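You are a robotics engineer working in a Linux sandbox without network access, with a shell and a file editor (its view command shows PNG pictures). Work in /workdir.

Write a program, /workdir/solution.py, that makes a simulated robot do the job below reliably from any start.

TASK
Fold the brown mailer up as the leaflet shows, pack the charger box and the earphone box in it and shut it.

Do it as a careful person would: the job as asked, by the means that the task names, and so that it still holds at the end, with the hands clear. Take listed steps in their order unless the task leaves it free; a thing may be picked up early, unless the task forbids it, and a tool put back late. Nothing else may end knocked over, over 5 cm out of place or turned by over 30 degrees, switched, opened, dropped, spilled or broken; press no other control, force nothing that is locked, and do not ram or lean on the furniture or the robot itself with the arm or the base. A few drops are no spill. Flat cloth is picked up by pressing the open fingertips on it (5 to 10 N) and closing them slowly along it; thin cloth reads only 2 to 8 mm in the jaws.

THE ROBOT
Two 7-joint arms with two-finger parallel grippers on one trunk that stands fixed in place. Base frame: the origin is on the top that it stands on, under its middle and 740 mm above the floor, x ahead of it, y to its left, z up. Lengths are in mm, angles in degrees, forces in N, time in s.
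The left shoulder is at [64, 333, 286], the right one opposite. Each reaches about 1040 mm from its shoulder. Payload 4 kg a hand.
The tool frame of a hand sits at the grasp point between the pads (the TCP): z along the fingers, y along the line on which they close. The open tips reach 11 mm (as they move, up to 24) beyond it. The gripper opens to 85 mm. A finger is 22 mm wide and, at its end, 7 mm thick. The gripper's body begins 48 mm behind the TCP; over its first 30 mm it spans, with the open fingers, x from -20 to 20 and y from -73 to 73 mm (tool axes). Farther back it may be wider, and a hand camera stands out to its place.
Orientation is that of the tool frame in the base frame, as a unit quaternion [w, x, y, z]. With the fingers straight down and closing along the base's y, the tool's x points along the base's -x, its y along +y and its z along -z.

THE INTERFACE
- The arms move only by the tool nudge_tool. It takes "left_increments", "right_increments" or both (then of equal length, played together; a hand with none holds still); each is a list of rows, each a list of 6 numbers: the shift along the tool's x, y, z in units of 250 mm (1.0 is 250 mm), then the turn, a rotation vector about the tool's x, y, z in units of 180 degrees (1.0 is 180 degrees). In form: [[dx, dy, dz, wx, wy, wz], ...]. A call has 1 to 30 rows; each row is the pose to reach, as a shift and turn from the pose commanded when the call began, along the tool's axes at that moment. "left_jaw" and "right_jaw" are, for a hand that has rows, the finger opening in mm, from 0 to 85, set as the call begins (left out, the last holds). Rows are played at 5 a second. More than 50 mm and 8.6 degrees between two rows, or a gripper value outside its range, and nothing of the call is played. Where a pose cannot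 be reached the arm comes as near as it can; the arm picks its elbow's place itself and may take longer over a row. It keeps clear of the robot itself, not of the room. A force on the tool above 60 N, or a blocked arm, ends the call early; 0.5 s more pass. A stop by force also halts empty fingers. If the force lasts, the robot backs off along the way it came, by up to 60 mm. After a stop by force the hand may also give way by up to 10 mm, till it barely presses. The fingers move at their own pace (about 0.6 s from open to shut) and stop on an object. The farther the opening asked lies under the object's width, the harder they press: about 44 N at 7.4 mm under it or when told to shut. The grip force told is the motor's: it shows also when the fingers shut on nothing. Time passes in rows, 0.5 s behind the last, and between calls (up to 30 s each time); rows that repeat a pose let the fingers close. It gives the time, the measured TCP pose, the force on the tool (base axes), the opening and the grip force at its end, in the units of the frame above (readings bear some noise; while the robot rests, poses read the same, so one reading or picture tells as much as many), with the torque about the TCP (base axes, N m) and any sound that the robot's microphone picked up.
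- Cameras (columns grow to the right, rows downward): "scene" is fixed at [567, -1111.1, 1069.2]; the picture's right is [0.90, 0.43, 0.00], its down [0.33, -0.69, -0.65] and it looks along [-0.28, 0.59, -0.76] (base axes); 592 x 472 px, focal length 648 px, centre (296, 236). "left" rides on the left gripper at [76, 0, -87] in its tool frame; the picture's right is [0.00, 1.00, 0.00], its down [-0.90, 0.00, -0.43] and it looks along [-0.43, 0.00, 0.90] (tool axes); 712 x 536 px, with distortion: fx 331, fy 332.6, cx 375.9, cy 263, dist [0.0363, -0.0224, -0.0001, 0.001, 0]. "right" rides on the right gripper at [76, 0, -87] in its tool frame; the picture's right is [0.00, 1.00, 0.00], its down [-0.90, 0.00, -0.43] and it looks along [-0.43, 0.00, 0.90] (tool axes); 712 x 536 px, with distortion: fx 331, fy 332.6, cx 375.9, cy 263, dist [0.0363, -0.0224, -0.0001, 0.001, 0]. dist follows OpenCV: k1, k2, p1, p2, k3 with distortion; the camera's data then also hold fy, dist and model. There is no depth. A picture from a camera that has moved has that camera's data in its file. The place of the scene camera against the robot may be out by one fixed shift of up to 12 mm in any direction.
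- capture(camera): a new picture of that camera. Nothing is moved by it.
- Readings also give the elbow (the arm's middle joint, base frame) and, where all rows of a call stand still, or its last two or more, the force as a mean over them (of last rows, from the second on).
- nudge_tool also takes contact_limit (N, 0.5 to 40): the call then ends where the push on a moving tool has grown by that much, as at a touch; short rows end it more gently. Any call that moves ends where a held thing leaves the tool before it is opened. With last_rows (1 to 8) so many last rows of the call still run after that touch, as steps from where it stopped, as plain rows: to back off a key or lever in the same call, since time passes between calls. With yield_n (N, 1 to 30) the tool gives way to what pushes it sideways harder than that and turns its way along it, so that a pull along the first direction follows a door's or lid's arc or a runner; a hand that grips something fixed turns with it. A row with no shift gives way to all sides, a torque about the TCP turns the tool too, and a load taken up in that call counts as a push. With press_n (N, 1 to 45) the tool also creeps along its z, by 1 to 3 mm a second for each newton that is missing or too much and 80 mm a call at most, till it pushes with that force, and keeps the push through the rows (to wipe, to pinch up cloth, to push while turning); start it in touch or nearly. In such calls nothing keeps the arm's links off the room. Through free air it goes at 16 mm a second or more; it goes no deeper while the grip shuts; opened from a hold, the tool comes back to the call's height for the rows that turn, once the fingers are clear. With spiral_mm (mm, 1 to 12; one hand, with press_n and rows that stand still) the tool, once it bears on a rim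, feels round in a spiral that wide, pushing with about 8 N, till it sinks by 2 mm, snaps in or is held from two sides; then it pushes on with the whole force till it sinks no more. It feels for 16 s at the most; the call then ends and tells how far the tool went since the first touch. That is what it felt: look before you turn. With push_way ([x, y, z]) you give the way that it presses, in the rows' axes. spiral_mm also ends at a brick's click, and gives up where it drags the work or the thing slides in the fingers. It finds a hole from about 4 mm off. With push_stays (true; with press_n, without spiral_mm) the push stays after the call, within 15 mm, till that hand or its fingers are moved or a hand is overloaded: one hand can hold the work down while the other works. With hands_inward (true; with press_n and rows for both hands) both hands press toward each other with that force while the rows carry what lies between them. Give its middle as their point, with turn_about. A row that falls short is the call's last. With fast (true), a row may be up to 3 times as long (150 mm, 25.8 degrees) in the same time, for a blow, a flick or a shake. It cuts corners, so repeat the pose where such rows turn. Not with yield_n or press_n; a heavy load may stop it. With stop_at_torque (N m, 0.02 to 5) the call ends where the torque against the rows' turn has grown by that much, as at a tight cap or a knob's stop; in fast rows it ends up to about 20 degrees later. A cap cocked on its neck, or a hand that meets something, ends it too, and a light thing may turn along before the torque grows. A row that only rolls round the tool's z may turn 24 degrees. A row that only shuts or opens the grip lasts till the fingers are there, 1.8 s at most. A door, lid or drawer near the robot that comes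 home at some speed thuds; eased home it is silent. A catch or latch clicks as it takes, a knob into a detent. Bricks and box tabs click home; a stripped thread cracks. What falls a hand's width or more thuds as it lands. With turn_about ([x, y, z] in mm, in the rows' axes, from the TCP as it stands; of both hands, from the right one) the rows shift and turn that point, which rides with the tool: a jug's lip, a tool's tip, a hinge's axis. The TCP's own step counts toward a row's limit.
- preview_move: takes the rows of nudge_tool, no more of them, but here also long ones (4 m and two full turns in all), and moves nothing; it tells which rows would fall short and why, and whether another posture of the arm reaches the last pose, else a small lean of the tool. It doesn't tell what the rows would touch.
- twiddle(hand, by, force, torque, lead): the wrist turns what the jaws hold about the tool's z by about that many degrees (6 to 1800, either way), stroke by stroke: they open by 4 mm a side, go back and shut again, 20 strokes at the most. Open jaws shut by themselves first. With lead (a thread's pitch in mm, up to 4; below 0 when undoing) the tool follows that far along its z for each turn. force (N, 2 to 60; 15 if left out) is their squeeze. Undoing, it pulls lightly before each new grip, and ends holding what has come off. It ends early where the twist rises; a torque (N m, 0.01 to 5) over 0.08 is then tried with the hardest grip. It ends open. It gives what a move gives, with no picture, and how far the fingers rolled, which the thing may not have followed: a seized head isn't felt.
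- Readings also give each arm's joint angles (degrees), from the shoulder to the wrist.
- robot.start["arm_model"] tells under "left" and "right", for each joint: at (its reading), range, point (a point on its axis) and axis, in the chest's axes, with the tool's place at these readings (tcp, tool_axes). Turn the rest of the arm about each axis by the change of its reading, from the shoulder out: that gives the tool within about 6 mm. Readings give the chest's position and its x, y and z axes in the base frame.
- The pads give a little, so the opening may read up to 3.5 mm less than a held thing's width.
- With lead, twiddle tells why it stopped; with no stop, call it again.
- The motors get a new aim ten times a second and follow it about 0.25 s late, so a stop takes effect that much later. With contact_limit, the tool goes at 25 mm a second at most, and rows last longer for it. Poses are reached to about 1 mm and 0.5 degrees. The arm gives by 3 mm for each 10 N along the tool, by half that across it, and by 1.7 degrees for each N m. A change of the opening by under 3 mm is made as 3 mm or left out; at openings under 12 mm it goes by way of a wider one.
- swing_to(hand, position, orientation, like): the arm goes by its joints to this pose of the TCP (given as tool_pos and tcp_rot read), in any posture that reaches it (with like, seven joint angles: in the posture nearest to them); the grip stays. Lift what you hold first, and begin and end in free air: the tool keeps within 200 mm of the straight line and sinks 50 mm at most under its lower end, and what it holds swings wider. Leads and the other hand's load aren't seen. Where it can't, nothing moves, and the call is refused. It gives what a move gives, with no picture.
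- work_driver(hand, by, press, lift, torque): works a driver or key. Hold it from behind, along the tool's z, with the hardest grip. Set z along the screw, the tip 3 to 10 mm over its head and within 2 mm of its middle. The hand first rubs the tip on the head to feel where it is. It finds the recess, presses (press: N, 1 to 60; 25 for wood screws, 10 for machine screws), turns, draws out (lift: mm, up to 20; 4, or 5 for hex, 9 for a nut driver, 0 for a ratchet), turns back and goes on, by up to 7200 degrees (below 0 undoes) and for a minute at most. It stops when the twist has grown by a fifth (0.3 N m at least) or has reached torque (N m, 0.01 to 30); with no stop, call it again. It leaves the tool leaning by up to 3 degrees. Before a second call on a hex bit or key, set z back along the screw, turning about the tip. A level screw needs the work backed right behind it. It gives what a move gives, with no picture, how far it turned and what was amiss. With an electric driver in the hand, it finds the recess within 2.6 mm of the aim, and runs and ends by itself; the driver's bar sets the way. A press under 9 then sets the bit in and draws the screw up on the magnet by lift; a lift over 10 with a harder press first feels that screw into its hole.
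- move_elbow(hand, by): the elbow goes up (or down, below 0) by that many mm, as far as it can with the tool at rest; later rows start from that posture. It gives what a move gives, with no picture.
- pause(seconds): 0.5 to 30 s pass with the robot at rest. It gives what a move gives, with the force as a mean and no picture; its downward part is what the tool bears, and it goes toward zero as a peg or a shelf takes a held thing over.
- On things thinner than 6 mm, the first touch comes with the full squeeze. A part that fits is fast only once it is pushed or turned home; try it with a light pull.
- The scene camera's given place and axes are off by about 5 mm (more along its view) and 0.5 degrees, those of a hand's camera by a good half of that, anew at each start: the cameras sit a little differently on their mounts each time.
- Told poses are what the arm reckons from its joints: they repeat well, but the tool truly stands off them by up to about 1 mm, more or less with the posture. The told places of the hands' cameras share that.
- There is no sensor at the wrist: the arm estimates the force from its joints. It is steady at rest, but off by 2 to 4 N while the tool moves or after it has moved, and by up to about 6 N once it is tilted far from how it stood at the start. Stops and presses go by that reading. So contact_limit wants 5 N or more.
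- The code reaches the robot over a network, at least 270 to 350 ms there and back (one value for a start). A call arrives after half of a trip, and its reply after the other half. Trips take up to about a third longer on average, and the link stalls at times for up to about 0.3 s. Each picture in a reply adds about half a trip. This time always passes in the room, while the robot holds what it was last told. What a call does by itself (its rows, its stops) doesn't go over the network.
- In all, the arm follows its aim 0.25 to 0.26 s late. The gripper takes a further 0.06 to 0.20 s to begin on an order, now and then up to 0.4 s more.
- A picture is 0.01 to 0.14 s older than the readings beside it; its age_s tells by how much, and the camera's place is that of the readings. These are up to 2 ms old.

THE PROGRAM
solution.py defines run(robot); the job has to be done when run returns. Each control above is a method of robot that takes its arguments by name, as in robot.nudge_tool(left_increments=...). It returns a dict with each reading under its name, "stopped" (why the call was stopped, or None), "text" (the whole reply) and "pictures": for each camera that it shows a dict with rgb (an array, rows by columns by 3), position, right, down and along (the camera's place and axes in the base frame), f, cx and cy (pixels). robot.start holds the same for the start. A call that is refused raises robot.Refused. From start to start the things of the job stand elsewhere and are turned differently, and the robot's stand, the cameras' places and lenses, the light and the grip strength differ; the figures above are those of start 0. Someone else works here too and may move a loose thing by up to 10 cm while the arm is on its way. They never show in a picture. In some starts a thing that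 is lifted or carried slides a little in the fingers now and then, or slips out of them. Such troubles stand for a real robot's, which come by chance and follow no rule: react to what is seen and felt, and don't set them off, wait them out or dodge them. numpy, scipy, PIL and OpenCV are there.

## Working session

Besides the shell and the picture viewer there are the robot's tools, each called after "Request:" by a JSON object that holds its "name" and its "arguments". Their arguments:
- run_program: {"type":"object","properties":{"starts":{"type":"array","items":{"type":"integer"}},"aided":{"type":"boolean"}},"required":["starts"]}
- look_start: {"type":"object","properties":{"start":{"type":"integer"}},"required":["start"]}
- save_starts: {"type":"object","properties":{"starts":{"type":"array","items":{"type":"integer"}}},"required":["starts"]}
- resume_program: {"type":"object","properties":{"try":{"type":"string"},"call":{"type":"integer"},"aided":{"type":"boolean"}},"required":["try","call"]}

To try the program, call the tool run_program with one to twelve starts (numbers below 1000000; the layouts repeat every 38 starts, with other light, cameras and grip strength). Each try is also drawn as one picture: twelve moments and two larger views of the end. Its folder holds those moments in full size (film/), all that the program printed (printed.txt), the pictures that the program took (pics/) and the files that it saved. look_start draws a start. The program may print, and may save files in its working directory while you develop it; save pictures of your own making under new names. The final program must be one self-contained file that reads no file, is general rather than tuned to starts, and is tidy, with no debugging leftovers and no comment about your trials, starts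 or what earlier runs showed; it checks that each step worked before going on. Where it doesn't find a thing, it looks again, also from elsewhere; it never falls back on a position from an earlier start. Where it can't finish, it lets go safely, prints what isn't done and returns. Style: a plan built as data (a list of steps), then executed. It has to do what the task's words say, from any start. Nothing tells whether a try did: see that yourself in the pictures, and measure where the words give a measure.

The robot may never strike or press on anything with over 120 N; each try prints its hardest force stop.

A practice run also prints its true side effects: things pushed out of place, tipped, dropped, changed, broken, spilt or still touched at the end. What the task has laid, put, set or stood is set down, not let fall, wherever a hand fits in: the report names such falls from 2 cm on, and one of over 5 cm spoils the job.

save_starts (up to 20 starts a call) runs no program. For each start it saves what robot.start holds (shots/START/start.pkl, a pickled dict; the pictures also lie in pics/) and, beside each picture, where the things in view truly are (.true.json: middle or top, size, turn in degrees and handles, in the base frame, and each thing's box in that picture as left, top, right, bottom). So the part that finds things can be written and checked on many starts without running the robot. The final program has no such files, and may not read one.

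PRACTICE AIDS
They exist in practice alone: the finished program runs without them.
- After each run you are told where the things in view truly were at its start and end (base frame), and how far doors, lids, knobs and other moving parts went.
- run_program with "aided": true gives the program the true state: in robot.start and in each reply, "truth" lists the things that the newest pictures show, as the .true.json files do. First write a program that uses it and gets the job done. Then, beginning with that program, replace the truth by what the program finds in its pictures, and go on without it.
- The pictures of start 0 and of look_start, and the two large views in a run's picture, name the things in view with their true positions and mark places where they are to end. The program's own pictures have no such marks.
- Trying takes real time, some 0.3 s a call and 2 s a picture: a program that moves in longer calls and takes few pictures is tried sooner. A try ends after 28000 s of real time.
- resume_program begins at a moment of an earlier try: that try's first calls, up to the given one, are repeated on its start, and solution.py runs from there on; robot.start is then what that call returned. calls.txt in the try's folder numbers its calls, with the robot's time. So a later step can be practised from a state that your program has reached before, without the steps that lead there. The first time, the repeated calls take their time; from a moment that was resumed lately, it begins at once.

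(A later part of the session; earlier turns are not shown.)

Request:
{"name": "run_program", "arguments": {"starts": [185,186,187,189,191,193,199,204,209,210], "aided": true}}

```text
start 185: the program ran to its end; ended at 1300 s after 545 calls; force stops 5, the hardest at 69 N; side effects: none; picture: runs/056_start185/film.png
truly, at the start (base frame, mm): brown mailer middle [217.0, 165.0, 2.0], turned 112.0 degrees; charger box middle [16.0, -195.0, 10.0], turned -147.0 degrees; brown mailer inside top [214.0, 164.0, 3.0], turned 112.0 degrees; earphone box middle [14.0, 470.0, 9.0], turned -54.0 degrees; brown mailer left front ear middle [343.0, 87.0, 2.0], turned to -0.0 degrees (shut 90.0, open 0.0); brown mailer left wall top middle [279.0, 13.0, 2.0], turned to 0.0 degrees (shut 90.0, open 0.0); brown mailer left inner wall middle [292.0, -19.0, 2.0], turned to 0.0 degrees (shut 90.0, open 0.0); brown mailer left outer wall middle [266.0, 45.0, 2.0], turned to -0.0 degrees (shut 90.0, open 0.0); brown mailer front wall middle [299.0, 198.0, 2.0], turned to 0.0 degrees (shut 90.0, open 0.0); brown mailer left back ear middle [182.0, 22.0, 2.0], turned to 0.0 degrees (shut 90.0, open 0.0); brown mailer back wall middle [136.0, 132.0, 2.0], turned to -0.0 degrees (shut 90.0, open 0.0); brown mailer left lid wing middle [97.0, -3.0, 2.0], turned to 0.0 degrees (shut 90.0, open 0.0); brown mailer right front ear middle [252.0, 309.0, 2.0], turned to -0.0 degrees (shut 90.0, open 0.0); brown mailer right outer wall middle [168.0, 286.0, 2.0], turned to -0.0 degrees (shut 90.0, open 0.0); brown mailer lid middle [56.0, 100.0, 2.0], turned to -0.0 degrees (shut 90.0, open 0.0); brown mailer right back ear middle [92.0, 244.0, 2.0], turned to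 0.0 degrees (shut 90.0, open 0.0)
truly, at the end (base frame, mm): brown mailer middle [247.0, -198.0, 2.0], turned 26.0 degrees; brown mailer tuck flap middle [270.0, -246.0, 52.0], turned to 97.8 degrees (shut 90.0, open 0.0); brown mailer front wall middle [271.0, -249.0, 33.0], turned to 89.9 degrees (shut 90.0, open 0.0); brown mailer lid middle [246.0, -197.0, 72.0], turned to 80.8 degrees (shut 90.0, open 0.0); brown mailer left wall top middle [161.0, -239.0, 65.0], turned to 89.7 degrees (shut 90.0, open 0.0); brown mailer left inner wall middle [164.0, -237.0, 34.0], turned to 89.7 degrees (shut 90.0, open 0.0); brown mailer left outer wall middle [158.0, -240.0, 33.0], turned to 89.6 degrees (shut 90.0, open 0.0); brown mailer right wall top middle [332.0, -156.0, 64.0], turned to 91.6 degrees (shut 90.0, open 0.0); brown mailer right lid wing middle [326.0, -163.0, 49.0], turned to 90.8 degrees (shut 90.0, open 0.0); brown mailer right inner wall middle [329.0, -158.0, 33.0], turned to 87.7 degrees (shut 90.0, open 0.0); brown mailer right outer wall middle [335.0, -155.0, 33.0], turned to 89.6 degrees (shut 90.0, open 0.0); brown mailer back wall middle [222.0, -147.0, 33.0], turned to 91.2 degrees (shut 90.0, open 0.0); brown mailer right back ear middle [319.0, -129.0, 31.0], turned to 89.5 degrees (shut 90.0, open 0.0)
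truly, parts that move: brown mailer left front ear turns from 90 (shut) to 0 (open) degrees: -0 at the start, -33.3 to 157.3 on the way, 89.5 at the end; brown mailer left wall top turns from 90 (shut) to 0 (open) degrees: 0 at the start, 0 to 98.5 on the way, 89.7 at the end; brown mailer left inner wall turns from 90 (shut) to 0 (open) degrees: 0 at the start, 0 to 109.4 on the way, 89.7 at the end; brown mailer left outer wall turns from 90 (shut) to 0 (open) degrees: -0 at the start, -0 to 90 on the way, 89.6 at the end; brown mailer front wall turns from 90 (shut) to 0 (open) degrees: 0 at the start, 0 to 148.2 on the way, 89.9 at the end; brown mailer left back ear turns from 90 (shut) to 0 (open) degrees: 0 at the start, -65.5 to 158.9 on the way, 89.5 at the end; brown mailer back wall turns from 90 (shut) to 0 (open) degrees: -0 at the start, -0.1 to 158.2 on the way, 91.2 at the end; brown mailer left lid wing turns from 90 (shut) to 0 (open) degrees: 0 at the start, -1.5 to 154.6 on the way, 91.6 at the end
Stopped: the card didn't go all the way down.  Not done: shut

start 186: the program ran to its end; ended at 1012 s after 436 calls; force stops 0; side effects: none; picture: runs/056_start186/film.png
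truly, at the start (base frame, mm): brown mailer middle [248.0, 461.0, 2.0], turned -120.0 degrees; charger box middle [478.0, 658.0, 10.0], turned -165.0 degrees; brown mailer inside top [251.0, 459.0, 3.0], turned -120.0 degrees; earphone box middle [66.0, 137.0, 9.0], turned -159.0 degrees; brown mailer left back ear middle [383.0, 522.0, 2.0], turned to 0.0 degrees (shut 90.0, open 0.0); brown mailer left lid wing middle [454.0, 470.0, 2.0], turned to 0.0 degrees (shut 90.0, open 0.0); brown mailer left wall top middle [330.0, 604.0, 2.0], turned to 0.0 degrees (shut 90.0, open 0.0); brown mailer left outer wall middle [312.0, 574.0, 2.0], turned to -0.0 degrees (shut 90.0, open 0.0); brown mailer left inner wall middle [347.0, 634.0, 2.0], turned to 0.0 degrees (shut 90.0, open 0.0); mailer leaflet middle [552.0, 185.0, 133.0], turned -126.0 degrees; brown mailer back wall middle [324.0, 417.0, 2.0], turned to -0.0 degrees (shut 90.0, open 0.0); brown mailer lid middle [399.0, 374.0, 2.0], turned to -0.0 degrees (shut 90.0, open 0.0); brown mailer tuck flap middle [471.0, 333.0, 2.0], turned to -0.0 degrees (shut 90.0, open 0.0); brown mailer left front ear middle [232.0, 609.0, 2.0], turned to -0.0 degrees (shut 90.0, open 0.0); brown mailer right lid wing middle [344.0, 279.0, 2.0], turned to 0.0 degrees (shut 90.0, open 0.0); brown mailer front wall middle [172.0, 505.0, 2.0], turned to 0.0 degrees (shut 90.0, open 0.0)
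truly, at the end (base frame, mm): brown mailer left wall top middle [287.0, 82.0, 64.0], turned to 92.8 degrees (shut 90.0, open 0.0); brown mailer lid middle [203.0, 127.0, 62.0], turned to 91.2 degrees (shut 90.0, open 0.0); brown mailer left front ear middle [302.0, 110.0, 32.0], turned to 89.5 degrees (shut 90.0, open 0.0); brown mailer left lid wing middle [279.0, 85.0, 39.0], turned to 91.2 degrees (shut 90.0, open 0.0); brown mailer front wall middle [230.0, 177.0, 33.0], turned to 89.2 degrees (shut 90.0, open 0.0); brown mailer tuck flap middle [228.0, 175.0, 32.0], turned to 88.4 degrees (shut 90.0, open 0.0); brown mailer left inner wall middle [283.0, 84.0, 33.0], turned to 86.6 degrees (shut 90.0, open 0.0); brown mailer left outer wall middle [290.0, 81.0, 33.0], turned to 89.6 degrees (shut 90.0, open 0.0); brown mailer right wall top middle [119.0, 172.0, 64.0], turned to 92.3 degrees (shut 90.0, open 0.0); brown mailer back wall middle [177.0, 78.0, 33.0], turned to 91.2 degrees (shut 90.0, open 0.0); brown mailer right inner wall middle [122.0, 170.0, 33.0], turned to 87.0 degrees (shut 90.0, open 0.0); brown mailer right outer wall middle [116.0, 173.0, 33.0], turned to 89.6 degrees (shut 90.0, open 0.0); mailer leaflet middle [552.0, 185.0, 133.0], turned -126.0 degrees
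truly, parts that move: brown mailer left back ear turns from 90 (shut) to 0 (open) degrees: 0 at the start, -44.1 to 157.3 on the way, 89.5 at the end; brown mailer left lid wing turns from 90 (shut) to 0 (open) degrees: 0 at the start, -1.5 to 153.8 on the way, 91.2 at the end; brown mailer left wall top turns from 90 (shut) to 0 (open) degrees: 0 at the start, -1.2 to 98.8 on the way, 92.8 at the end; brown mailer left outer wall turns from 90 (shut) to 0 (open) degrees: -0 at the start, -0.1 to 90.1 on the way, 89.6 at the end; brown mailer left inner wall turns from 90 (shut) to 0 (open) degrees: 0 at the start, 0 to 109.5 on the way, 86.6 at the end; brown mailer back wall turns from 90 (shut) to 0 (open) degrees: -0 at the start, -0.1 to 151.9 on the way, 91.2 at the end; brown mailer lid turns from 90 (shut) to 0 (open) degrees: -0 at the start, -2.5 to 91.2 on the way, 91.2 at the end; brown mailer tuck flap turns from 90 (shut) to 0 (open) degrees: -0 at the start, -0 to 116.2 on the way, 88.4 at the end
The mailer is folded, packed and shut.

start 187: the program ran to its end; ended at 936 s after 398 calls; force stops 0; side effects: none; picture: runs/056_start187/film.png
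truly, at the start (base frame, mm): brown mailer middle [279.0, -416.0, 2.0], turned -24.0 degrees; charger box middle [164.0, 47.0, 10.0], turned -91.0 degrees; brown mailer inside top [281.0, -413.0, 3.0], turned -24.0 degrees; earphone box middle [494.0, -627.0, 9.0], turned -48.0 degrees; mailer leaflet middle [540.0, -115.0, 133.0], turned -35.0 degrees; brown mailer right inner wall middle [462.0, -497.0, 2.0], turned to 0.0 degrees (shut 90.0, open 0.0); brown mailer right wall top middle [430.0, -483.0, 2.0], turned to 0.0 degrees (shut 90.0, open 0.0); brown mailer right front ear middle [354.0, -544.0, 2.0], turned to -0.0 degrees (shut 90.0, open 0.0); brown mailer right outer wall middle [398.0, -469.0, 2.0], turned to -0.0 degrees (shut 90.0, open 0.0); brown mailer right back ear middle [424.0, -386.0, 2.0], turned to 0.0 degrees (shut 90.0, open 0.0); brown mailer tuck flap middle [383.0, -181.0, 2.0], turned to -0.0 degrees (shut 90.0, open 0.0); brown mailer front wall middle [244.0, -497.0, 2.0], turned to 0.0 degrees (shut 90.0, open 0.0); brown mailer right lid wing middle [451.0, -301.0, 2.0], turned to 0.0 degrees (shut 90.0, open 0.0); brown mailer lid middle [350.0, -257.0, 2.0], turned to -0.0 degrees (shut 90.0, open 0.0); brown mailer back wall middle [315.0, -336.0, 2.0], turned to -0.0 degrees (shut 90.0, open 0.0); brown mailer left lid wing middle [249.0, -212.0, 2.0], turned to 0.0 degrees (shut 90.0, open 0.0)
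truly, at the end (base frame, mm): brown mailer middle [360.0, -320.0, 2.0], turned 104.0 degrees; brown mailer left wall top middle [383.0, -412.0, 64.0], turned to 93.5 degrees (shut 90.0, open 0.0); brown mailer left lid wing middle [380.0, -404.0, 39.0], turned to 90.3 degrees (shut 90.0, open 0.0); brown mailer left outer wall middle [384.0, -415.0, 33.0], turned to 89.6 degrees (shut 90.0, open 0.0); brown mailer left inner wall middle [382.0, -408.0, 33.0], turned to 85.8 degrees (shut 90.0, open 0.0); brown mailer back wall middle [306.0, -333.0, 33.0], turned to 91.0 degrees (shut 90.0, open 0.0); brown mailer lid middle [360.0, -320.0, 62.0], turned to 91.4 degrees (shut 90.0, open 0.0); brown mailer right wall top middle [337.0, -227.0, 64.0], turned to 93.0 degrees (shut 90.0, open 0.0); brown mailer right outer wall middle [336.0, -224.0, 33.0], turned to 89.6 degrees (shut 90.0, open 0.0); brown mailer right back ear middle [307.0, -235.0, 31.0], turned to 89.5 degrees (shut 90.0, open 0.0); brown mailer right inner wall middle [338.0, -231.0, 33.0], turned to 86.3 degrees (shut 90.0, open 0.0); mailer leaflet middle [540.0, -115.0, 133.0], turned -35.0 degrees; brown mailer tuck flap middle [412.0, -307.0, 32.0], turned to 88.2 degrees (shut 90.0, open 0.0); brown mailer front wall middle [415.0, -306.0, 33.0], turned to 89.2 degrees (shut 90.0, open 0.0)
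truly, parts that move: brown mailer right inner wall turns from 90 (shut) to 0 (open) degrees: 0 at the start, 0 to 106.7 on the way, 86.3 at the end; brown mailer right wall top turns from 90 (shut) to 0 (open) degrees: 0 at the start, -0.1 to 99 on the way, 93 at the end; brown mailer right front ear turns from 90 (shut) to 0 (open) degrees: -0 at the start, -27.9 to 152.5 on the way, 89.5 at the end; brown mailer right outer wall turns from 90 (shut) to 0 (open) degrees: -0 at the start, -0 to 90.4 on the way, 89.6 at the end; brown mailer right back ear turns from 90 (shut) to 0 (open) degrees: 0 at the start, -58.8 to 158 on the way, 89.5 at the end; brown mailer tuck flap turns from 90 (shut) to 0 (open) degrees: -0 at the start, -0 to 116.3 on the way, 88.2 at the end; brown mailer front wall turns from 90 (shut) to 0 (open) degrees: 0 at the start, 0 to 147 on the way, 89.2 at the end; brown mailer right lid wing turns from 90 (shut) to 0 (open) degrees: 0 at the start, 0 to 153.3 on the way, 90.9 at the end
The mailer is folded, packed and shut.

start 189: the program ran to its end; ended at 1025 s after 429 calls; force stops 0; side effects: none; picture: runs/056_start189/film.png
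truly, at the start (base frame, mm): brown mailer middle [180.0, -119.0, 2.0], turned 77.0 degrees; charger box middle [205.0, -642.0, 10.0], turned -19.0 degrees; brown mailer inside top [176.0, -118.0, 3.0], turned 77.0 degrees; earphone box middle [139.0, 223.0, 9.0], turned -12.0 degrees; brown mailer right front ear middle [292.0, -22.0, 2.0], turned to -0.0 degrees (shut 90.0, open 0.0); brown mailer front wall middle [266.0, -139.0, 2.0], turned to 0.0 degrees (shut 90.0, open 0.0); brown mailer right outer wall middle [210.0, 8.0, 2.0], turned to -0.0 degrees (shut 90.0, open 0.0); brown mailer right wall top middle [218.0, 41.0, 2.0], turned to 0.0 degrees (shut 90.0, open 0.0); brown mailer right inner wall middle [226.0, 75.0, 2.0], turned to 0.0 degrees (shut 90.0, open 0.0)
truly, at the end (base frame, mm): brown mailer middle [284.0, -329.0, 2.0], turned 43.0 degrees; brown mailer inside top [281.0, -326.0, 3.0], turned 43.0 degrees; brown mailer left wall top middle [214.0, -394.0, 64.0], turned to 93.5 degrees (shut 90.0, open 0.0); brown mailer left front ear middle [236.0, -417.0, 32.0], turned to 89.5 degrees (shut 90.0, open 0.0); brown mailer left outer wall middle [212.0, -396.0, 33.0], turned to 89.6 degrees (shut 90.0, open 0.0); brown mailer left lid wing middle [219.0, -387.0, 39.0], turned to 89.3 degrees (shut 90.0, open 0.0); brown mailer left inner wall middle [217.0, -391.0, 33.0], turned to 85.9 degrees (shut 90.0, open 0.0); brown mailer lid middle [283.0, -328.0, 62.0], turned to 91.5 degrees (shut 90.0, open 0.0); brown mailer front wall middle [322.0, -370.0, 33.0], turned to 89.3 degrees (shut 90.0, open 0.0); brown mailer tuck flap middle [320.0, -368.0, 32.0], turned to 88.1 degrees (shut 90.0, open 0.0); brown mailer back wall middle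 [245.0, -288.0, 33.0], turned to 90.9 degrees (shut 90.0, open 0.0); brown mailer right wall top middle [353.0, -264.0, 64.0], turned to 93.7 degrees (shut 90.0, open 0.0); brown mailer right back ear middle [332.0, -241.0, 31.0], turned to 89.5 degrees (shut 90.0, open 0.0); brown mailer right inner wall middle [350.0, -266.0, 33.0], turned to 85.6 degrees (shut 90.0, open 0.0); brown mailer right outer wall middle [356.0, -261.0, 33.0], turned to 89.6 degrees (shut 90.0, open 0.0)
truly, parts that move: brown mailer right front ear turns from 90 (shut) to 0 (open) degrees: -0 at the start, -27.6 to 155.2 on the way, 89.5 at the end; brown mailer front wall turns from 90 (shut) to 0 (open) degrees: 0 at the start, 0 to 146.3 on the way, 89.3 at the end; brown mailer right outer wall turns from 90 (shut) to 0 (open) degrees: -0 at the start, -2.7 to 90.2 on the way, 89.6 at the end; brown mailer right wall top turns from 90 (shut) to 0 (open) degrees: 0 at the start, 0 to 98.8 on the way, 93.7 at the end; brown mailer right inner wall turns from 90 (shut) to 0 (open) degrees: 0 at the start, 0 to 109.1 on the way, 85.6 at the end; brown mailer left inner wall turns from 90 (shut) to 0 (open) degrees: 0 at the start, 0 to 109.2 on the way, 85.9 at the end; brown mailer left front ear turns from 90 (shut) to 0 (open) degrees: -0 at the start, -27.6 to 155.2 on the way, 89.5 at the end; brown mailer left wall top turns from 90 (shut) to 0 (open) degrees: 0 at the start, -1 to 99 on the way, 93.5 at the end
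The mailer is folded, packed and shut.

start 191: the program ran to its end; ended at 1044 s after 430 calls; force stops 0; side effects: none; picture: runs/056_start191/film.png
truly, at the start (base frame, mm): brown mailer middle [203.0, -221.0, 2.0], turned 78.0 degrees; charger box middle [240.0, -520.0, 10.0], turned 161.0 degrees; brown mailer inside top [199.0, -220.0, 3.0], turned 78.0 degrees; earphone box middle [157.0, 249.0, 9.0], turned -140.0 degrees; brown mailer right front ear middle [313.0, -122.0, 2.0], turned to -0.0 degrees (shut 90.0, open 0.0); brown mailer left front ear middle [263.0, -357.0, 2.0], turned to -0.0 degrees (shut 90.0, open 0.0); brown mailer right inner wall middle [244.0, -27.0, 2.0], turned to 0.0 degrees (shut 90.0, open 0.0); brown mailer left inner wall middle [161.0, -416.0, 2.0], turned to 0.0 degrees (shut 90.0, open 0.0); brown mailer right wall top middle [237.0, -60.0, 2.0], turned to 0.0 degrees (shut 90.0, open 0.0); brown mailer right outer wall middle [230.0, -94.0, 2.0], turned to -0.0 degrees (shut 90.0, open 0.0); brown mailer front wall middle [289.0, -240.0, 2.0], turned to 0.0 degrees (shut 90.0, open 0.0); brown mailer left wall top middle [169.0, -383.0, 2.0], turned to 0.0 degrees (shut 90.0, open 0.0); brown mailer left outer wall middle [176.0, -348.0, 2.0], turned to -0.0 degrees (shut 90.0, open 0.0)
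truly, at the end (base frame, mm): brown mailer middle [244.0, -206.0, 2.0], turned 29.0 degrees; brown mailer front wall middle [272.0, -256.0, 33.0], turned to 89.3 degrees (shut 90.0, open 0.0); brown mailer tuck flap middle [271.0, -253.0, 32.0], turned to 88.3 degrees (shut 90.0, open 0.0); brown mailer left wall top middle [161.0, -253.0, 64.0], turned to 93.5 degrees (shut 90.0, open 0.0); brown mailer lid middle [244.0, -206.0, 62.0], turned to 91.3 degrees (shut 90.0, open 0.0); brown mailer left lid wing middle [168.0, -248.0, 39.0], turned to 89.7 degrees (shut 90.0, open 0.0); brown mailer left inner wall middle [164.0, -251.0, 33.0], turned to 85.9 degrees (shut 90.0, open 0.0); brown mailer left outer wall middle [158.0, -254.0, 33.0], turned to 89.6 degrees (shut 90.0, open 0.0); brown mailer right wall top middle [327.0, -159.0, 64.0], turned to 94.0 degrees (shut 90.0, open 0.0); brown mailer right lid wing middle [319.0, -163.0, 39.0], turned to 90.4 degrees (shut 90.0, open 0.0); brown mailer back wall middle [217.0, -157.0, 33.0], turned to 91.1 degrees (shut 90.0, open 0.0); brown mailer right back ear middle [312.0, -132.0, 31.0], turned to 89.5 degrees (shut 90.0, open 0.0); brown mailer right inner wall middle [324.0, -161.0, 33.0], turned to 85.4 degrees (shut 90.0, open 0.0); brown mailer right outer wall middle [330.0, -158.0, 33.0], turned to 89.6 degrees (shut 90.0, open 0.0)
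truly, parts that move: brown mailer right front ear turns from 90 (shut) to 0 (open) degrees: -0 at the start, -41.9 to 155 on the way, 89.5 at the end; brown mailer left front ear turns from 90 (shut) to 0 (open) degrees: -0 at the start, -41.9 to 155.5 on the way, 89.5 at the end; brown mailer right inner wall turns from 90 (shut) to 0 (open) degrees: 0 at the start, 0 to 109 on the way, 85.4 at the end; brown mailer left inner wall turns from 90 (shut) to 0 (open) degrees: 0 at the start, 0 to 108.9 on the way, 85.9 at the end; brown mailer right wall top turns from 90 (shut) to 0 (open) degrees: 0 at the start, 0 to 99 on the way, 94 at the end; brown mailer right outer wall turns from 90 (shut) to 0 (open) degrees: -0 at the start, -2 to 90.4 on the way, 89.6 at the end; brown mailer front wall turns from 90 (shut) to 0 (open) degrees: 0 at the start, 0 to 150.3 on the way, 89.3 at the end; brown mailer left wall top turns from 90 (shut) to 0 (open) degrees: 0 at the start, -1 to 99.1 on the way, 93.5 at the end
The mailer is folded, packed and shut.

start 193: the program ran to its end; ended at 1110 s after 461 calls; force stops 0; side effects: none; picture: runs/056_start193/film.png
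truly, at the start (base frame, mm): brown mailer middle [170.0, 25.0, 2.0], turned 84.0 degrees; charger box middle [253.0, -359.0, 10.0], turned 64.0 degrees; brown mailer inside top [166.0, 26.0, 3.0], turned 84.0 degrees; earphone box middle [179.0, 335.0, 9.0], turned -36.0 degrees; brown mailer left front ear middle [243.0, -103.0, 2.0], turned to -0.0 degrees (shut 90.0, open 0.0); brown mailer front wall middle [257.0, 16.0, 2.0], turned to 0.0 degrees (shut 90.0, open 0.0); brown mailer right front ear middle [269.0, 135.0, 2.0], turned to -0.0 degrees (shut 90.0, open 0.0); brown mailer left outer wall middle [156.0, -104.0, 2.0], turned to -0.0 degrees (shut 90.0, open 0.0); brown mailer left wall top middle [152.0, -139.0, 2.0], turned to 0.0 degrees (shut 90.0, open 0.0); brown mailer left inner wall middle [149.0, -173.0, 2.0], turned to 0.0 degrees (shut 90.0, open 0.0); brown mailer right inner wall middle [191.0, 223.0, 2.0], turned to 0.0 degrees (shut 90.0, open 0.0); brown mailer right wall top middle [188.0, 189.0, 2.0], turned to 0.0 degrees (shut 90.0, open 0.0); brown mailer right outer wall middle [184.0, 154.0, 2.0], turned to -0.0 degrees (shut 90.0, open 0.0)
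truly, at the end (base frame, mm): brown mailer middle [248.0, -121.0, 2.0], turned 15.0 degrees; brown mailer front wall middle [263.0, -176.0, 33.0], turned to 89.3 degrees (shut 90.0, open 0.0); brown mailer tuck flap middle [262.0, -173.0, 32.0], turned to 88.2 degrees (shut 90.0, open 0.0); brown mailer lid middle [248.0, -120.0, 62.0], turned to 91.4 degrees (shut 90.0, open 0.0); brown mailer left wall top middle [156.0, -145.0, 64.0], turned to 93.6 degrees (shut 90.0, open 0.0); brown mailer right back ear middle [332.0, -67.0, 31.0], turned to 89.5 degrees (shut 90.0, open 0.0); brown mailer right wall top middle [340.0, -96.0, 64.0], turned to 94.2 degrees (shut 90.0, open 0.0); brown mailer left lid wing middle [164.0, -142.0, 39.0], turned to 91.7 degrees (shut 90.0, open 0.0); brown mailer back wall middle [234.0, -67.0, 33.0], turned to 91.0 degrees (shut 90.0, open 0.0); brown mailer left inner wall middle [160.0, -144.0, 33.0], turned to 85.8 degrees (shut 90.0, open 0.0); brown mailer left outer wall middle [153.0, -146.0, 33.0], turned to 89.6 degrees (shut 90.0, open 0.0); brown mailer right lid wing middle [331.0, -98.0, 39.0], turned to 92.6 degrees (shut 90.0, open 0.0); brown mailer right inner wall middle [337.0, -97.0, 33.0], turned to 85.2 degrees (shut 90.0, open 0.0); brown mailer right outer wall middle [344.0, -96.0, 33.0], turned to 89.6 degrees (shut 90.0, open 0.0)
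truly, parts that move: brown mailer left front ear turns from 90 (shut) to 0 (open) degrees: -0 at the start, -49.7 to 154.7 on the way, 89.5 at the end; brown mailer front wall turns from 90 (shut) to 0 (open) degrees: 0 at the start, 0 to 152.4 on the way, 89.3 at the end; brown mailer right front ear turns from 90 (shut) to 0 (open) degrees: -0 at the start, -49.7 to 158.3 on the way, 89.5 at the end; brown mailer left outer wall turns from 90 (shut) to 0 (open) degrees: -0 at the start, -0 to 90.3 on the way, 89.6 at the end; brown mailer left wall top turns from 90 (shut) to 0 (open) degrees: 0 at the start, -1 to 99.1 on the way, 93.6 at the end; brown mailer left inner wall turns from 90 (shut) to 0 (open) degrees: 0 at the start, -0.1 to 110 on the way, 85.8 at the end; brown mailer right inner wall turns from 90 (shut) to 0 (open) degrees: 0 at the start, 0 to 107.4 on the way, 85.2 at the end; brown mailer right wall top turns from 90 (shut) to 0 (open) degrees: 0 at the start, 0 to 98.8 on the way, 94.2 at the end
The mailer is folded, packed and shut.

start 199: the program ran to its end; ended at 1005 s after 427 calls; force stops 0; side effects: none; picture: runs/056_start199/film.png
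truly, at the start (base frame, mm): brown mailer middle [192.0, -82.0, 2.0], turned 120.0 degrees; charger box middle [251.0, -406.0, 10.0], turned -174.0 degrees; brown mailer inside top [188.0, -84.0, 3.0], turned 120.0 degrees; earphone box middle [161.0, 254.0, 9.0], turned -9.0 degrees; brown mailer front wall middle [268.0, -38.0, 2.0], turned to 0.0 degrees (shut 90.0, open 0.0); brown mailer left front ear middle [327.0, -143.0, 2.0], turned to -0.0 degrees (shut 90.0, open 0.0); brown mailer right front ear middle [207.0, 65.0, 2.0], turned to -0.0 degrees (shut 90.0, open 0.0); brown mailer left outer wall middle [256.0, -195.0, 2.0], turned to -0.0 degrees (shut 90.0, open 0.0); brown mailer left wall top middle [274.0, -225.0, 2.0], turned to 0.0 degrees (shut 90.0, open 0.0); brown mailer left inner wall middle [291.0, -255.0, 2.0], turned to 0.0 degrees (shut 90.0, open 0.0); brown mailer right outer wall middle [127.0, 31.0, 2.0], turned to -0.0 degrees (shut 90.0, open 0.0); brown mailer right wall top middle [110.0, 61.0, 2.0], turned to 0.0 degrees (shut 90.0, open 0.0); brown mailer back wall middle [115.0, -126.0, 2.0], turned to -0.0 degrees (shut 90.0, open 0.0); brown mailer left back ear middle [176.0, -229.0, 2.0], turned to 0.0 degrees (shut 90.0, open 0.0); brown mailer right inner wall middle [93.0, 91.0, 2.0], turned to 0.0 degrees (shut 90.0, open 0.0); brown mailer right back ear middle [57.0, -21.0, 2.0], turned to 0.0 degrees (shut 90.0, open 0.0)
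truly, at the end (base frame, mm): brown mailer middle [243.0, -207.0, 2.0], turned 29.0 degrees; brown mailer front wall middle [270.0, -257.0, 33.0], turned to 89.2 degrees (shut 90.0, open 0.0); brown mailer tuck flap middle [269.0, -255.0, 32.0], turned to 88.4 degrees (shut 90.0, open 0.0); brown mailer lid middle [243.0, -207.0, 62.0], turned to 91.2 degrees (shut 90.0, open 0.0); brown mailer left wall top middle [160.0, -253.0, 64.0], turned to 93.4 degrees (shut 90.0, open 0.0); brown mailer left lid wing middle [167.0, -248.0, 39.0], turned to 91.3 degrees (shut 90.0, open 0.0); brown mailer left inner wall middle [163.0, -251.0, 33.0], turned to 85.9 degrees (shut 90.0, open 0.0); brown mailer left outer wall middle [157.0, -255.0, 33.0], turned to 89.6 degrees (shut 90.0, open 0.0); brown mailer right wall top middle [327.0, -162.0, 64.0], turned to 92.7 degrees (shut 90.0, open 0.0); brown mailer right lid wing middle [319.0, -165.0, 39.0], turned to 90.9 degrees (shut 90.0, open 0.0); brown mailer back wall middle [216.0, -158.0, 33.0], turned to 91.2 degrees (shut 90.0, open 0.0); brown mailer right inner wall middle [323.0, -163.0, 33.0], turned to 86.7 degrees (shut 90.0, open 0.0); brown mailer right back ear middle [312.0, -135.0, 31.0], turned to 89.5 degrees (shut 90.0, open 0.0); brown mailer right outer wall middle [329.0, -160.0, 33.0], turned to 89.6 degrees (shut 90.0, open 0.0)
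truly, parts that move: brown mailer front wall turns from 90 (shut) to 0 (open) degrees: 0 at the start, 0 to 146.3 on the way, 89.2 at the end; brown mailer left front ear turns from 90 (shut) to 0 (open) degrees: -0 at the start, -27.7 to 155 on the way, 89.5 at the end; brown mailer right front ear turns from 90 (shut) to 0 (open) degrees: -0 at the start, -27.7 to 153.8 on the way, 89.5 at the end; brown mailer left outer wall turns from 90 (shut) to 0 (open) degrees: -0 at the start, -0.1 to 89.9 on the way, 89.6 at the end; brown mailer left wall top turns from 90 (shut) to 0 (open) degrees: 0 at the start, -0.6 to 98.7 on the way, 93.4 at the end; brown mailer left inner wall turns from 90 (shut) to 0 (open) degrees: 0 at the start, -0.2 to 108.5 on the way, 85.9 at the end; brown mailer right outer wall turns from 90 (shut) to 0 (open) degrees: -0 at the start, -0 to 90.1 on the way, 89.6 at the end; brown mailer right wall top turns from 90 (shut) to 0 (open) degrees: 0 at the start, 0 to 98.4 on the way, 92.7 at the end
The mailer is folded, packed and shut.

start 204: the program ran to its end; ended at 977 s after 409 calls; force stops 0; side effects: none; picture: runs/056_start204/film.png
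truly, at the start (base frame, mm): brown mailer middle [269.0, -86.0, 2.0], turned 72.0 degrees; charger box middle [275.0, -467.0, 10.0], turned -6.0 degrees; brown mailer inside top [266.0, -84.0, 3.0], turned 72.0 degrees; earphone box middle [16.0, 157.0, 9.0], turned 177.0 degrees; brown mailer right front ear middle [388.0, 2.0, 2.0], turned to -0.0 degrees (shut 90.0, open 0.0); brown mailer front wall middle [353.0, -112.0, 2.0], turned to 0.0 degrees (shut 90.0, open 0.0); brown mailer right outer wall middle [309.0, 38.0, 2.0], turned to -0.0 degrees (shut 90.0, open 0.0); brown mailer right wall top middle [320.0, 71.0, 2.0], turned to 0.0 degrees (shut 90.0, open 0.0); brown mailer right inner wall middle [330.0, 104.0, 2.0], turned to 0.0 degrees (shut 90.0, open 0.0); brown mailer left front ear middle [315.0, -226.0, 2.0], turned to -0.0 degrees (shut 90.0, open 0.0)
truly, at the end (base frame, mm): brown mailer middle [277.0, -300.0, 2.0], turned 91.0 degrees; charger box middle [271.0, -271.0, 13.0], turned -177.0 degrees; brown mailer inside top [273.0, -300.0, 3.0], turned 91.0 degrees; earphone box middle [-33.0, 181.0, 9.0], turned 179.0 degrees; brown mailer front wall middle [334.0, -299.0, 33.0], turned to 89.8 degrees (shut 90.0, open 0.0); brown mailer tuck flap middle [236.0, -301.0, 195.0], turned to 44.1 degrees (shut 90.0, open 0.0); brown mailer right wall top middle [275.0, -205.0, 64.0], turned to 93.3 degrees (shut 90.0, open 0.0); brown mailer right front ear middle [306.0, -204.0, 32.0], turned to 89.5 degrees (shut 90.0, open 0.0); brown mailer right lid wing middle [239.0, -215.0, 120.0], turned to 92.7 degrees (shut 90.0, open 0.0); brown mailer right inner wall middle [275.0, -209.0, 33.0], turned to 86.0 degrees (shut 90.0,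 open 0.0); brown mailer right outer wall middle [275.0, -202.0, 33.0], turned to 89.6 degrees (shut 90.0, open 0.0); brown mailer lid middle [218.0, -302.0, 119.0], turned to -1.0 degrees (shut 90.0, open 0.0); brown mailer left wall top middle [280.0, -396.0, 64.0], turned to 93.4 degrees (shut 90.0, open 0.0); brown mailer left front ear middle [311.0, -395.0, 32.0], turned to 89.5 degrees (shut 90.0, open 0.0); brown mailer left lid wing middle [244.0, -388.0, 120.0], turned to 89.9 degrees (shut 90.0, open 0.0); brown mailer back wall middle [220.0, -302.0, 33.0], turned to 89.4 degrees (shut 90.0, open 0.0)
truly, parts that move: brown mailer right front ear turns from 90 (shut) to 0 (open) degrees: -0 at the start, -52.7 to 158.3 on the way, 89.5 at the end; brown mailer front wall turns from 90 (shut) to 0 (open) degrees: 0 at the start, 0 to 153.2 on the way, 89.8 at the end; brown mailer right outer wall turns from 90 (shut) to 0 (open) degrees: -0 at the start, -1 to 90.4 on the way, 89.6 at the end; brown mailer right wall top turns from 90 (shut) to 0 (open) degrees: 0 at the start, 0 to 98.5 on the way, 93.3 at the end; brown mailer right inner wall turns from 90 (shut) to 0 (open) degrees: 0 at the start, 0 to 109.4 on the way, 86 at the end; brown mailer left front ear turns from 90 (shut) to 0 (open) degrees: -0 at the start, -52.7 to 152.3 on the way, 89.5 at the end; brown mailer left inner wall turns from 90 (shut) to 0 (open) degrees: 0 at the start, 0 to 109 on the way, 85.9 at the end; brown mailer left wall top turns from 90 (shut) to 0 (open) degrees: 0 at the start, -1 to 98.7 on the way, 93.4 at the end
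~~~~~~~~~~~~^^^^^^
  File "solution.py", line 2556, in pack
    hand, meant = self.choose_grip(step)
                  ~~~~~~~~~~~~~~~~^^^^^^
  File "solution.py", line 2538, in choose_grip
    rooms = np.minimum(in_tray[:, None], [packing_room(scene, hand, name) for hand in HANDS])
                                          ~~~~~~~~~~~~^^^^^^^^^^^^^^^^^^^
  File "solution.py", line 1394, in packing_room
    return grip_room(scene, hand, name, Pack.grips, scene.boxes[name] + [[0, 0, 0], [0, 0, 180]])
                                                    ~~~~~~~~~~~^^^^^^
KeyError: 'earphone box'

start 209: the program ran to its end; ended at 1166 s after 504 calls; force stops 0; side effects: none; picture: runs/056_start209/film.png
truly, at the start (base frame, mm): brown mailer middle [202.0, -252.0, 2.0], turned 87.0 degrees; charger box middle [230.0, -580.0, 10.0], turned -72.0 degrees; brown mailer inside top [198.0, -252.0, 3.0], turned 87.0 degrees; earphone box middle [31.0, 127.0, 9.0], turned 170.0 degrees; brown mailer left inner wall middle [193.0, -451.0, 2.0], turned to 0.0 degrees (shut 90.0, open 0.0); brown mailer right front ear middle [294.0, -136.0, 2.0], turned to -0.0 degrees (shut 90.0, open 0.0); brown mailer left wall top middle [195.0, -416.0, 2.0], turned to 0.0 degrees (shut 90.0, open 0.0)
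truly, at the end (base frame, mm): brown mailer middle [243.0, -48.0, 2.0], turned 29.0 degrees; brown mailer right back ear middle [310.0, 26.0, 31.0], turned to 89.5 degrees (shut 90.0, open 0.0); brown mailer right wall top middle [326.0, -1.0, 64.0], turned to 93.0 degrees (shut 90.0, open 0.0); brown mailer right outer wall middle [329.0, 1.0, 33.0], turned to 89.6 degrees (shut 90.0, open 0.0); brown mailer front wall middle [271.0, -97.0, 33.0], turned to 89.3 degrees (shut 90.0, open 0.0); brown mailer back wall middle [215.0, 1.0, 33.0], turned to 90.9 degrees (shut 90.0, open 0.0); brown mailer lid middle [242.0, -47.0, 62.0], turned to 91.5 degrees (shut 90.0, open 0.0); brown mailer left wall top middle [160.0, -94.0, 64.0], turned to 93.0 degrees (shut 90.0, open 0.0)
truly, parts that move: brown mailer left inner wall turns from 90 (shut) to 0 (open) degrees: 0 at the start, 0 to 109.2 on the way, 86.4 at the end; brown mailer right front ear turns from 90 (shut) to 0 (open) degrees: -0 at the start, -47.2 to 155.2 on the way, 89.5 at the end; brown mailer left wall top turns from 90 (shut) to 0 (open) degrees: 0 at the start, -1.1 to 98.5 on the way, 93 at the end; brown mailer left front ear turns from 90 (shut) to 0 (open) degrees: -0 at the start, -47.2 to 151.7 on the way, 89.5 at the end; brown mailer left outer wall turns from 90 (shut) to 0 (open) degrees: -0 at the start, -0 to 90.1 on the way, 89.6 at the end; brown mailer left back ear turns from 90 (shut) to 0 (open) degrees: 0 at the start, -60.9 to 165.5 on the way, 89.5 at the end; brown mailer front wall turns from 90 (shut) to 0 (open) degrees: 0 at the start, 0 to 151.7 on the way, 89.3 at the end; brown mailer right outer wall turns from 90 (shut) to 0 (open) degrees: -0 at the start, -0.1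 to 90.4 on the way, 89.6 at the end
The mailer is folded, packed and shut.

start 210: the program ran to its end; ended at 1043 s after 440 calls; force stops 0; side effects: none; picture: runs/056_start210/film.png
truly, at the start (base frame, mm): brown mailer middle [191.0, -136.0, 2.0], turned 112.0 degrees; charger box middle [234.0, -558.0, 10.0], turned 132.0 degrees; brown mailer inside top [187.0, -138.0, 3.0], turned 112.0 degrees; earphone box middle [72.0, 166.0, 9.0], turned -34.0 degrees; brown mailer front wall middle [273.0, -104.0, 2.0], turned to 0.0 degrees (shut 90.0, open 0.0); brown mailer right front ear middle [227.0, 7.0, 2.0], turned to -0.0 degrees (shut 90.0, open 0.0); brown mailer left front ear middle [316.0, -216.0, 2.0], turned to -0.0 degrees (shut 90.0, open 0.0); brown mailer right outer wall middle [143.0, -16.0, 2.0], turned to -0.0 degrees (shut 90.0, open 0.0); brown mailer right wall top middle [130.0, 17.0, 2.0], turned to 0.0 degrees (shut 90.0, open 0.0); brown mailer left outer wall middle [239.0, -257.0, 2.0], turned to -0.0 degrees (shut 90.0, open 0.0); brown mailer right inner wall middle [118.0, 49.0, 2.0], turned to 0.0 degrees (shut 90.0, open 0.0); brown mailer left wall top middle [252.0, -290.0, 2.0], turned to 0.0 degrees (shut 90.0, open 0.0); brown mailer back wall middle [109.0, -169.0, 2.0], turned to -0.0 degrees (shut 90.0, open 0.0); brown mailer right back ear middle [66.0, -57.0, 2.0], turned to 0.0 degrees (shut 90.0, open 0.0); brown mailer left inner wall middle [264.0, -322.0, 2.0], turned to 0.0 degrees (shut 90.0, open 0.0); brown mailer left back ear middle [155.0, -280.0, 2.0], turned to 0.0 degrees (shut 90.0, open 0.0)
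truly, at the end (base frame, mm): brown mailer middle [285.0, -325.0, 2.0], turned 43.0 degrees; brown mailer left wall top middle [216.0, -391.0, 64.0], turned to 93.5 degrees (shut 90.0, open 0.0); brown mailer left outer wall middle [214.0, -393.0, 33.0], turned to 89.6 degrees (shut 90.0, open 0.0); brown mailer left lid wing middle [221.0, -385.0, 39.0], turned to 89.2 degrees (shut 90.0, open 0.0); brown mailer left inner wall middle [219.0, -388.0, 33.0], turned to 85.8 degrees (shut 90.0, open 0.0); brown mailer lid middle [285.0, -325.0, 62.0], turned to 91.2 degrees (shut 90.0, open 0.0); brown mailer front wall middle [324.0, -367.0, 33.0], turned to 89.2 degrees (shut 90.0, open 0.0); brown mailer tuck flap middle [322.0, -365.0, 32.0], turned to 88.4 degrees (shut 90.0, open 0.0); brown mailer back wall middle [247.0, -285.0, 33.0], turned to 91.2 degrees (shut 90.0, open 0.0); brown mailer right wall top middle [355.0, -260.0, 64.0], turned to 93.5 degrees (shut 90.0, open 0.0); brown mailer right back ear middle [334.0, -238.0, 31.0], turned to 89.5 degrees (shut 90.0, open 0.0); brown mailer right lid wing middle [348.0, -266.0, 39.0], turned to 92.3 degrees (shut 90.0, open 0.0); brown mailer right inner wall middle [352.0, -263.0, 33.0], turned to 85.8 degrees (shut 90.0, open 0.0); brown mailer right outer wall middle [357.0, -258.0, 33.0], turned to 89.6 degrees (shut 90.0, open 0.0)
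truly, parts that move: brown mailer front wall turns from 90 (shut) to 0 (open) degrees: 0 at the start, 0 to 146.8 on the way, 89.2 at the end; brown mailer right front ear turns from 90 (shut) to 0 (open) degrees: -0 at the start, -27.9 to 159.3 on the way, 89.5 at the end; brown mailer left front ear turns from 90 (shut) to 0 (open) degrees: -0 at the start, -27.9 to 155.2 on the way, 89.5 at the end; brown mailer right outer wall turns from 90 (shut) to 0 (open) degrees: -0 at the start, -1.1 to 90.4 on the way, 89.6 at the end; brown mailer right wall top turns from 90 (shut) to 0 (open) degrees: 0 at the start, 0 to 99.1 on the way, 93.5 at the end; brown mailer left outer wall turns from 90 (shut) to 0 (open) degrees: -0 at the start, -0 to 90.1 on the way, 89.6 at the end; brown mailer right inner wall turns from 90 (shut) to 0 (open) degrees: 0 at the start, 0 to 109.9 on the way, 85.8 at the end; brown mailer left wall top turns from 90 (shut) to 0 (open) degrees: 0 at the start, -1 to 98.8 on the way, 93.5 at the end
The mailer is folded, packed and shut.
```

```bash
cd /workdir; F='s/ (Li|Lo|Lt|Rbe|Rfe|Lbe|Lfe|Ri|Ro|Rt|Lw|Rw|B)=[-0-9]+//g'; sed -n '/== charger box/,/== shut/p' runs/056_start185/log.txt | sed -E "$F" | cut -c1-190; grep END runs/056_start185/log.txt | grep -o "'boxes.*"; grep END runs/051_start166/log.txt | grep -o "'boxes.*"; grep "truly\|packed" runs/051_start166/log.txt
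```

```text
== charger box
   at call 330
   drag right [  0.  -56.5  26.    0.   24.    0.   34. ] [ 200. -120.   30.]
  #331 791s nudge R1 g34.1 l[1 1 1] r[-2 0 0] M240,-319,2 y90 t0 F=90 T=43  
  #332 794s nudge R6 g34.1 l[1 1 1] r[-2 0 0] M240,-319,2 y90 t0 F=90 Lid=-1 T=43  
  #333 799s nudge L21 g0.0 l[1 -1 1] r[-2 0 0] M240,-319,2 y90 t0 F=90 Lid=-1 T=43  
  #334 800s nudge L2 g0.0 l[1 0 1] r[-2 0 0] M240,-319,2 y90 t0 F=90 Lid=-1 T=43  
  #335 803s nudge R13 g34.1 l[1 0 1] r[-1 0 0] M240,-319,2 y90 t0 F=90 Lid=-1 T=43  
  #336 807s nudge R14 g34.1 l[1 0 1] r[-1 0 0] M240,-319,2 y90 t0 F=90 Lid=-1 T=43  
  #337 809s nudge R5 g34.1 l[1 0 1] r[-1 0 0] M240,-319,2 y90 t0 F=90 Lid=-1  
  #338 810s nudge R1 g2.9 l[1 0 1] r[-1 0 1] M240,-319,2 y90 t0 F=90 Lid=-1  
  #339 814s nudge R11 g2.9 l[1 0 1] r[-2 -1 2] M199,-121,2 y30 t0 F=90 Lid=-1  
   see [340, 341] 0.1s 0.68 n302 lead99 err [ 0.9 -1.2  0.2] Rfe 78/89
  #342 817s nudge R1 g34.1 l[1 0 1] r[-1 -1 0] M199,-121,2 y30 t0 F=90 Lid=-1  
  #343 819s nudge R6 g34.1 l[1 0 1] r[-1 0 0] M199,-121,2 y30 t0 F=90 Lid=-1 T=43  
 room [-26.2 -34.4 -25.6 -25.2 -33.1 -13.5 -38.2 -38.3 -40.1 -76.  -65.6 -86.4]
   route groped 10 20
   parks charger box left [  0.   0.   5. 180.  12.   0.  74.] [ 240. -320.   60.]
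  #344 827s nudge R4 g34.1 l[1 0 1] r[-1 0 1] M199,-121,2 y30 t0 F=90 Lid=-1 T=43  
  #345 831s nudge L11 g74.4 l[1 1 2] r[-1 0 1] M199,-121,2 y30 t0 F=90 Lid=-1 T=43   lag[-0.9 -0.8  1.2]
   box charger box [131.  87. 115. 104. 131.  92.  96.  73.  67.  86.  79.  67.  48.  37.  34.  48.  40.  36.] 0.74 [0.3 0.3 0.5]
   found charger box [  15.  -196.2   33. ] err [-1.  -1.2 -0. ] z,tilt [10.  0.] in mailer [-195.5   27.4]
  #347 834s nudge L8 g74.4 l[0 1 2] r[-1 0 1] M199,-121,2 y30 t0 F=90 Lid=-1 T=43  
  #348 836s nudge L1 g52.0 l[0 1 2] r[-1 0 1] M199,-121,2 y30 t0 F=90 Lid=-1 T=43  
  #349 838s nudge L5 g52.0 l[1 1 0] r[-1 0 1] M199,-121,2 y30 t0 F=90 Lid=-1 T=43  
   route groped 10 18
  #350 845s nudge R5 g34.1 l[1 1 0] r[-1 0 0] M199,-121,2 y30 t0 F=90 Lid=-1 T=43  
  #351 847s nudge R7 g34.1 l[1 1 0] r[-2 0 0] M199,-121,2 y30 t0 F=90 Lid=-1 T=43   lag[ 1.8 -0.2 -0.7]
   SWING right [-91.2   7.5   0.   93.6 -10.2  78.9  92.1] -> [-80.8  10.   -0.6  92.2   0.3  77.9  79.7] [ 0.1 -0.3  0. ] 850.3 None
  #353 857s nudge L12 g52.0 l[0 0 0] r[-1 0 0] M199,-121,2 y30 t0 F=90 Lid=-1   lag[ 0.4  1.6 -1.2]
   in hand [-1.6  0.8  4.4 -0.2  0.5  0.1  0. ] [0.4 0.4 1.  0.6 1.2 1.  0. ] 0.7
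   held err [-0.6 -0.2 -3.2] tilt 0.0
  #355 860s nudge L6 g52.0 l[0 0 2] r[-1 0 0] M199,-121,2 y30 t0 F=90 Lid=-1  
  #356 862s nudge L1 g74.1 l[0 0 2] r[-1 0 0] M199,-121,2 y30 t0 F=90 Lid=-1  
  #357 863s nudge L3 g74.1 l[0 1 0] r[-1 0 0] M199,-121,2 y30 t0 F=90 Lid=-1 T=43  
HALT the charger box couldn't be taken where it lay
  #358 868s nudge L20 g74.1 l[1 2 0] r[-1 0 0] M199,-121,2 y30 t0 F=90 Lid=-1 T=43  
  #359 871s nudge L9 g74.1 l[1 1 0] r[-1 0 0] M199,-121,2 y30 t0 F=90 Lid=-1 T=43  
   view left [ 282.7 -138.3  208.8   90.3   29.7    0.1   74. ]
   see [360, 361] 0.1s 0.63 n509 lead99 err [-1.3 -4.  -0. ] Rfe 78/89
 room [ 29.7  14.8  28.  -57.8 -70.7 -42.2 -41.4 -41.5 -42.3 -91.4 -86.9 -93.9]
  #362 874s nudge L6 g74.1 l[0 2 2] r[-1 0 0] M199,-121,2 y30 t0 F=90 Lid=-1  
   box charger box [117.  73. 104.  97. 101.  78.  50.  63.  55.  48.  60.  46.  32.  34.  35.  32.  32.  56.] 0.7 [0.3 0.3 0.5]
   found charger box [ 238.7 -320.5   60.3] err [-2.3 -0.5  0.3] z,tilt [10.  0.] in mailer [ -63.1 -193.3]
  #364 877s nudge L8 g74.1 l[0 0 2] r[-1 0 0] M199,-121,2 y30 t0 F=90 Lid=-1  
  #365 879s nudge L1 g52.0 l[0 0 1] r[-1 0 0] M199,-121,2 y30 t0 F=90 Lid=-1  
  #366 881s nudge L5 g52.0 l[0 1 0] r[-1 0 0] M199,-121,2 y30 t0 F=90 Lid=-1 T=43  
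  #367 886s nudge L20 g52.0 l[1 0 1] r[-1 0 0] M199,-121,2 y30 t0 F=90 Lid=-1 T=43   lag[ 1.6 -0.1  1.8]
   in hand [-0.1 -0.   1.  -0.4  0.3  0.3  0. ] [0.9 0.6 0.6 0.7 0.4 0.8 0. ] 0.91
   held err [-1.6  1.2 -0.8] tilt 1.0
   see [368, 369] 0.1s 0.69 n381 lead99 err [-0.5 -1.   0. ] Rfe 78/89
 work
  #370 889s nudge L5 g52.0 l[2 0 1] r[-1 0 0] M199,-121,2 y30 t0 F=90 Lid=-1 T=43  
  #371 893s nudge L14 g52.0 l[4 -3 14] r[-1 0 0] M199,-120,2 y30 t0 F=89   lag[-2.1  3.  -7.1]
  #372 895s nudge L1 g60.1 l[2 0 1] r[-1 0 0] M199,-120,2 y30 t0 F=89   lag[-1.6  2.3 -6.7]
  #373 897s nudge L3 g60.1 l[2 0 0] r[-1 0 0] M199,-120,2 y30 t0 F=89  
  #374 901s nudge L16 g0.0 l[2 1 0] r[-1 0 0] M199,-120,2 y30 t0 F=89  
  #375 903s nudge L7 g0.0 l[1 1 0] r[-1 0 0] M199,-120,2 y30 t0 F=89 T=43  
  #376 905s nudge L6 g0.0 l[0 1 0] r[-1 0 0] M199,-120,2 y30 t0 F=89 T=43  
   view left [274.4 -99.8 182.2 -60.2  29.9  -0.    0. ]
   see [377, 378] 0.1s 0.64 n516 lead99 err [-1.5  0.4  1. ] Rfe 78/89
   truly [45.4 -5.4] [13.  0.]
   packed charger box [46. -9. 89.] 0.65
== earphone box
   at call 378
 room [  19.6    4.2   28.    19.6    4.2   28.  -326.8 -325.4 -328.9 -374.1 -378.6 -368.9]
  #379 917s nudge L26 g74.4 l[1 -1 0] r[-1 0 0] M199,-120,2 y30 t0  
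  #380 922s nudge L18 g74.4 l[1 0 2] r[-1 0 0] M199,-120,2 y30 t0   lag[-0.5 -0.4 -1.9]
  #381 924s move_  l[1 0 1] r[-1 0 0] M199,-120,2 y30 t0   left hand out of reach, approached as far as the arm can: row 1
   box earphone box [125.  87. 125. 113. 104.  94.  32.  32.  48.  33.  36.  48.  30.  40.  29.  25.  32.  43.] 0.72 [0.3 0.3 0.7]
   found earphone box [239.9 718.6   0.7] err [-0.1 -2.4  0.7] z,tilt [9. 0.] in mailer [456.  707.8]
  #383 927s nudge L8 g74.4 l[0 0 3] r[-1 0 0] M199,-120,2 y30 t0  
  #384 930s nudge L1 g49.1 l[0 0 5] r[-1 0 0] M199,-120,2 y30 t0  
  #385 931s nudge L5 g49.1 l[0 0 0] r[-1 0 0] M199,-120,2 y30 t0  
  #386 942s nudge L10 g49.1 l[0 1 1] r[-1 0 0] M199,-120,2 y30 t0  
  #387 944s nudge L7 g49.1 l[0 2 1] r[-1 0 0] M199,-120,2 y30 t0 T=43  
  #388 950s nudge L21 g49.1 l[1 1 0] r[-1 0 0] M199,-120,2 y30 t0 F=89 T=43   lag[-0.8  0.2 -1.4]
  #389 952s move_  l[1 1 1] r[-1 0 0] M199,-120,2 y30 t0 F=89 T=43   left hand out of reach, approached as far as the arm can: row 1
   in hand [ 4.8  0.   3.6 -0.3 -0.4  0.2  0. ] [1.4 0.5 1.  0.8 0.6 0.9 0. ] 0.89
   held err [-2.2  3.1 -2.3] tilt 0.0
   see [390, 391] 0.1s 0.66 n394 lead99 err [-1.5 -0.4  0.1] Rfe 78/89
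 work
  #392 955s nudge L5 g49.1 l[1 -1 1] r[-1 0 0] M199,-120,2 y30 t0 F=89 T=43  
  #393 959s nudge L14 g49.1 l[2 0 1] r[-1 0 0] M199,-120,2 y30 t0 F=89  
  #394 960s nudge L1 g57.7 l[2 0 1] r[-1 0 0] M199,-120,2 y30 t0 F=89  
  #395 962s nudge L3 g57.7 l[1 0 0] r[-1 0 0] M199,-120,2 y30 t0 F=89  
  #396 964s nudge L7 g57.7 l[0 1 0] r[-1 0 0] M199,-120,2 y30 t0 F=89 T=43  
  #397 966s nudge L3 g57.7 l[1 0 1] r[-1 0 0] M199,-120,2 y30 t0 F=89 T=43  
   view left [ 217.2 -130.1  199.2  -59.8   10.7  -10.5   58. ]
   see [398, 399] 0.1s 0.70 n491 lead99 err [-1.4  0.1  0.1] Rfe 78/89
   truly [-27.7   2.1] [12.  0.]
   packed earphone box [-26.8   1.6  89.9] 0.77
== shut
'boxes': {'charger box': array([ 293., -181.,  115.,   13.,    0.]), 'earphone box': array([ 174., -132.,  120.,   12.,    0.])}}
'boxes': {'charger box': array([ 297., -200.,  120.,   13.,    0.]), 'earphone box': array([ 217., -214.,  119.,   12.,    0.])}}
   truly [49.  6.] [13.  0.]
   packed charger box [ 48.   -4.3 -90.4] 0.66
   truly [-26.  -1.] [12.  0.]
   packed earphone box [-24.   -3.8 -90.4] 0.86
```

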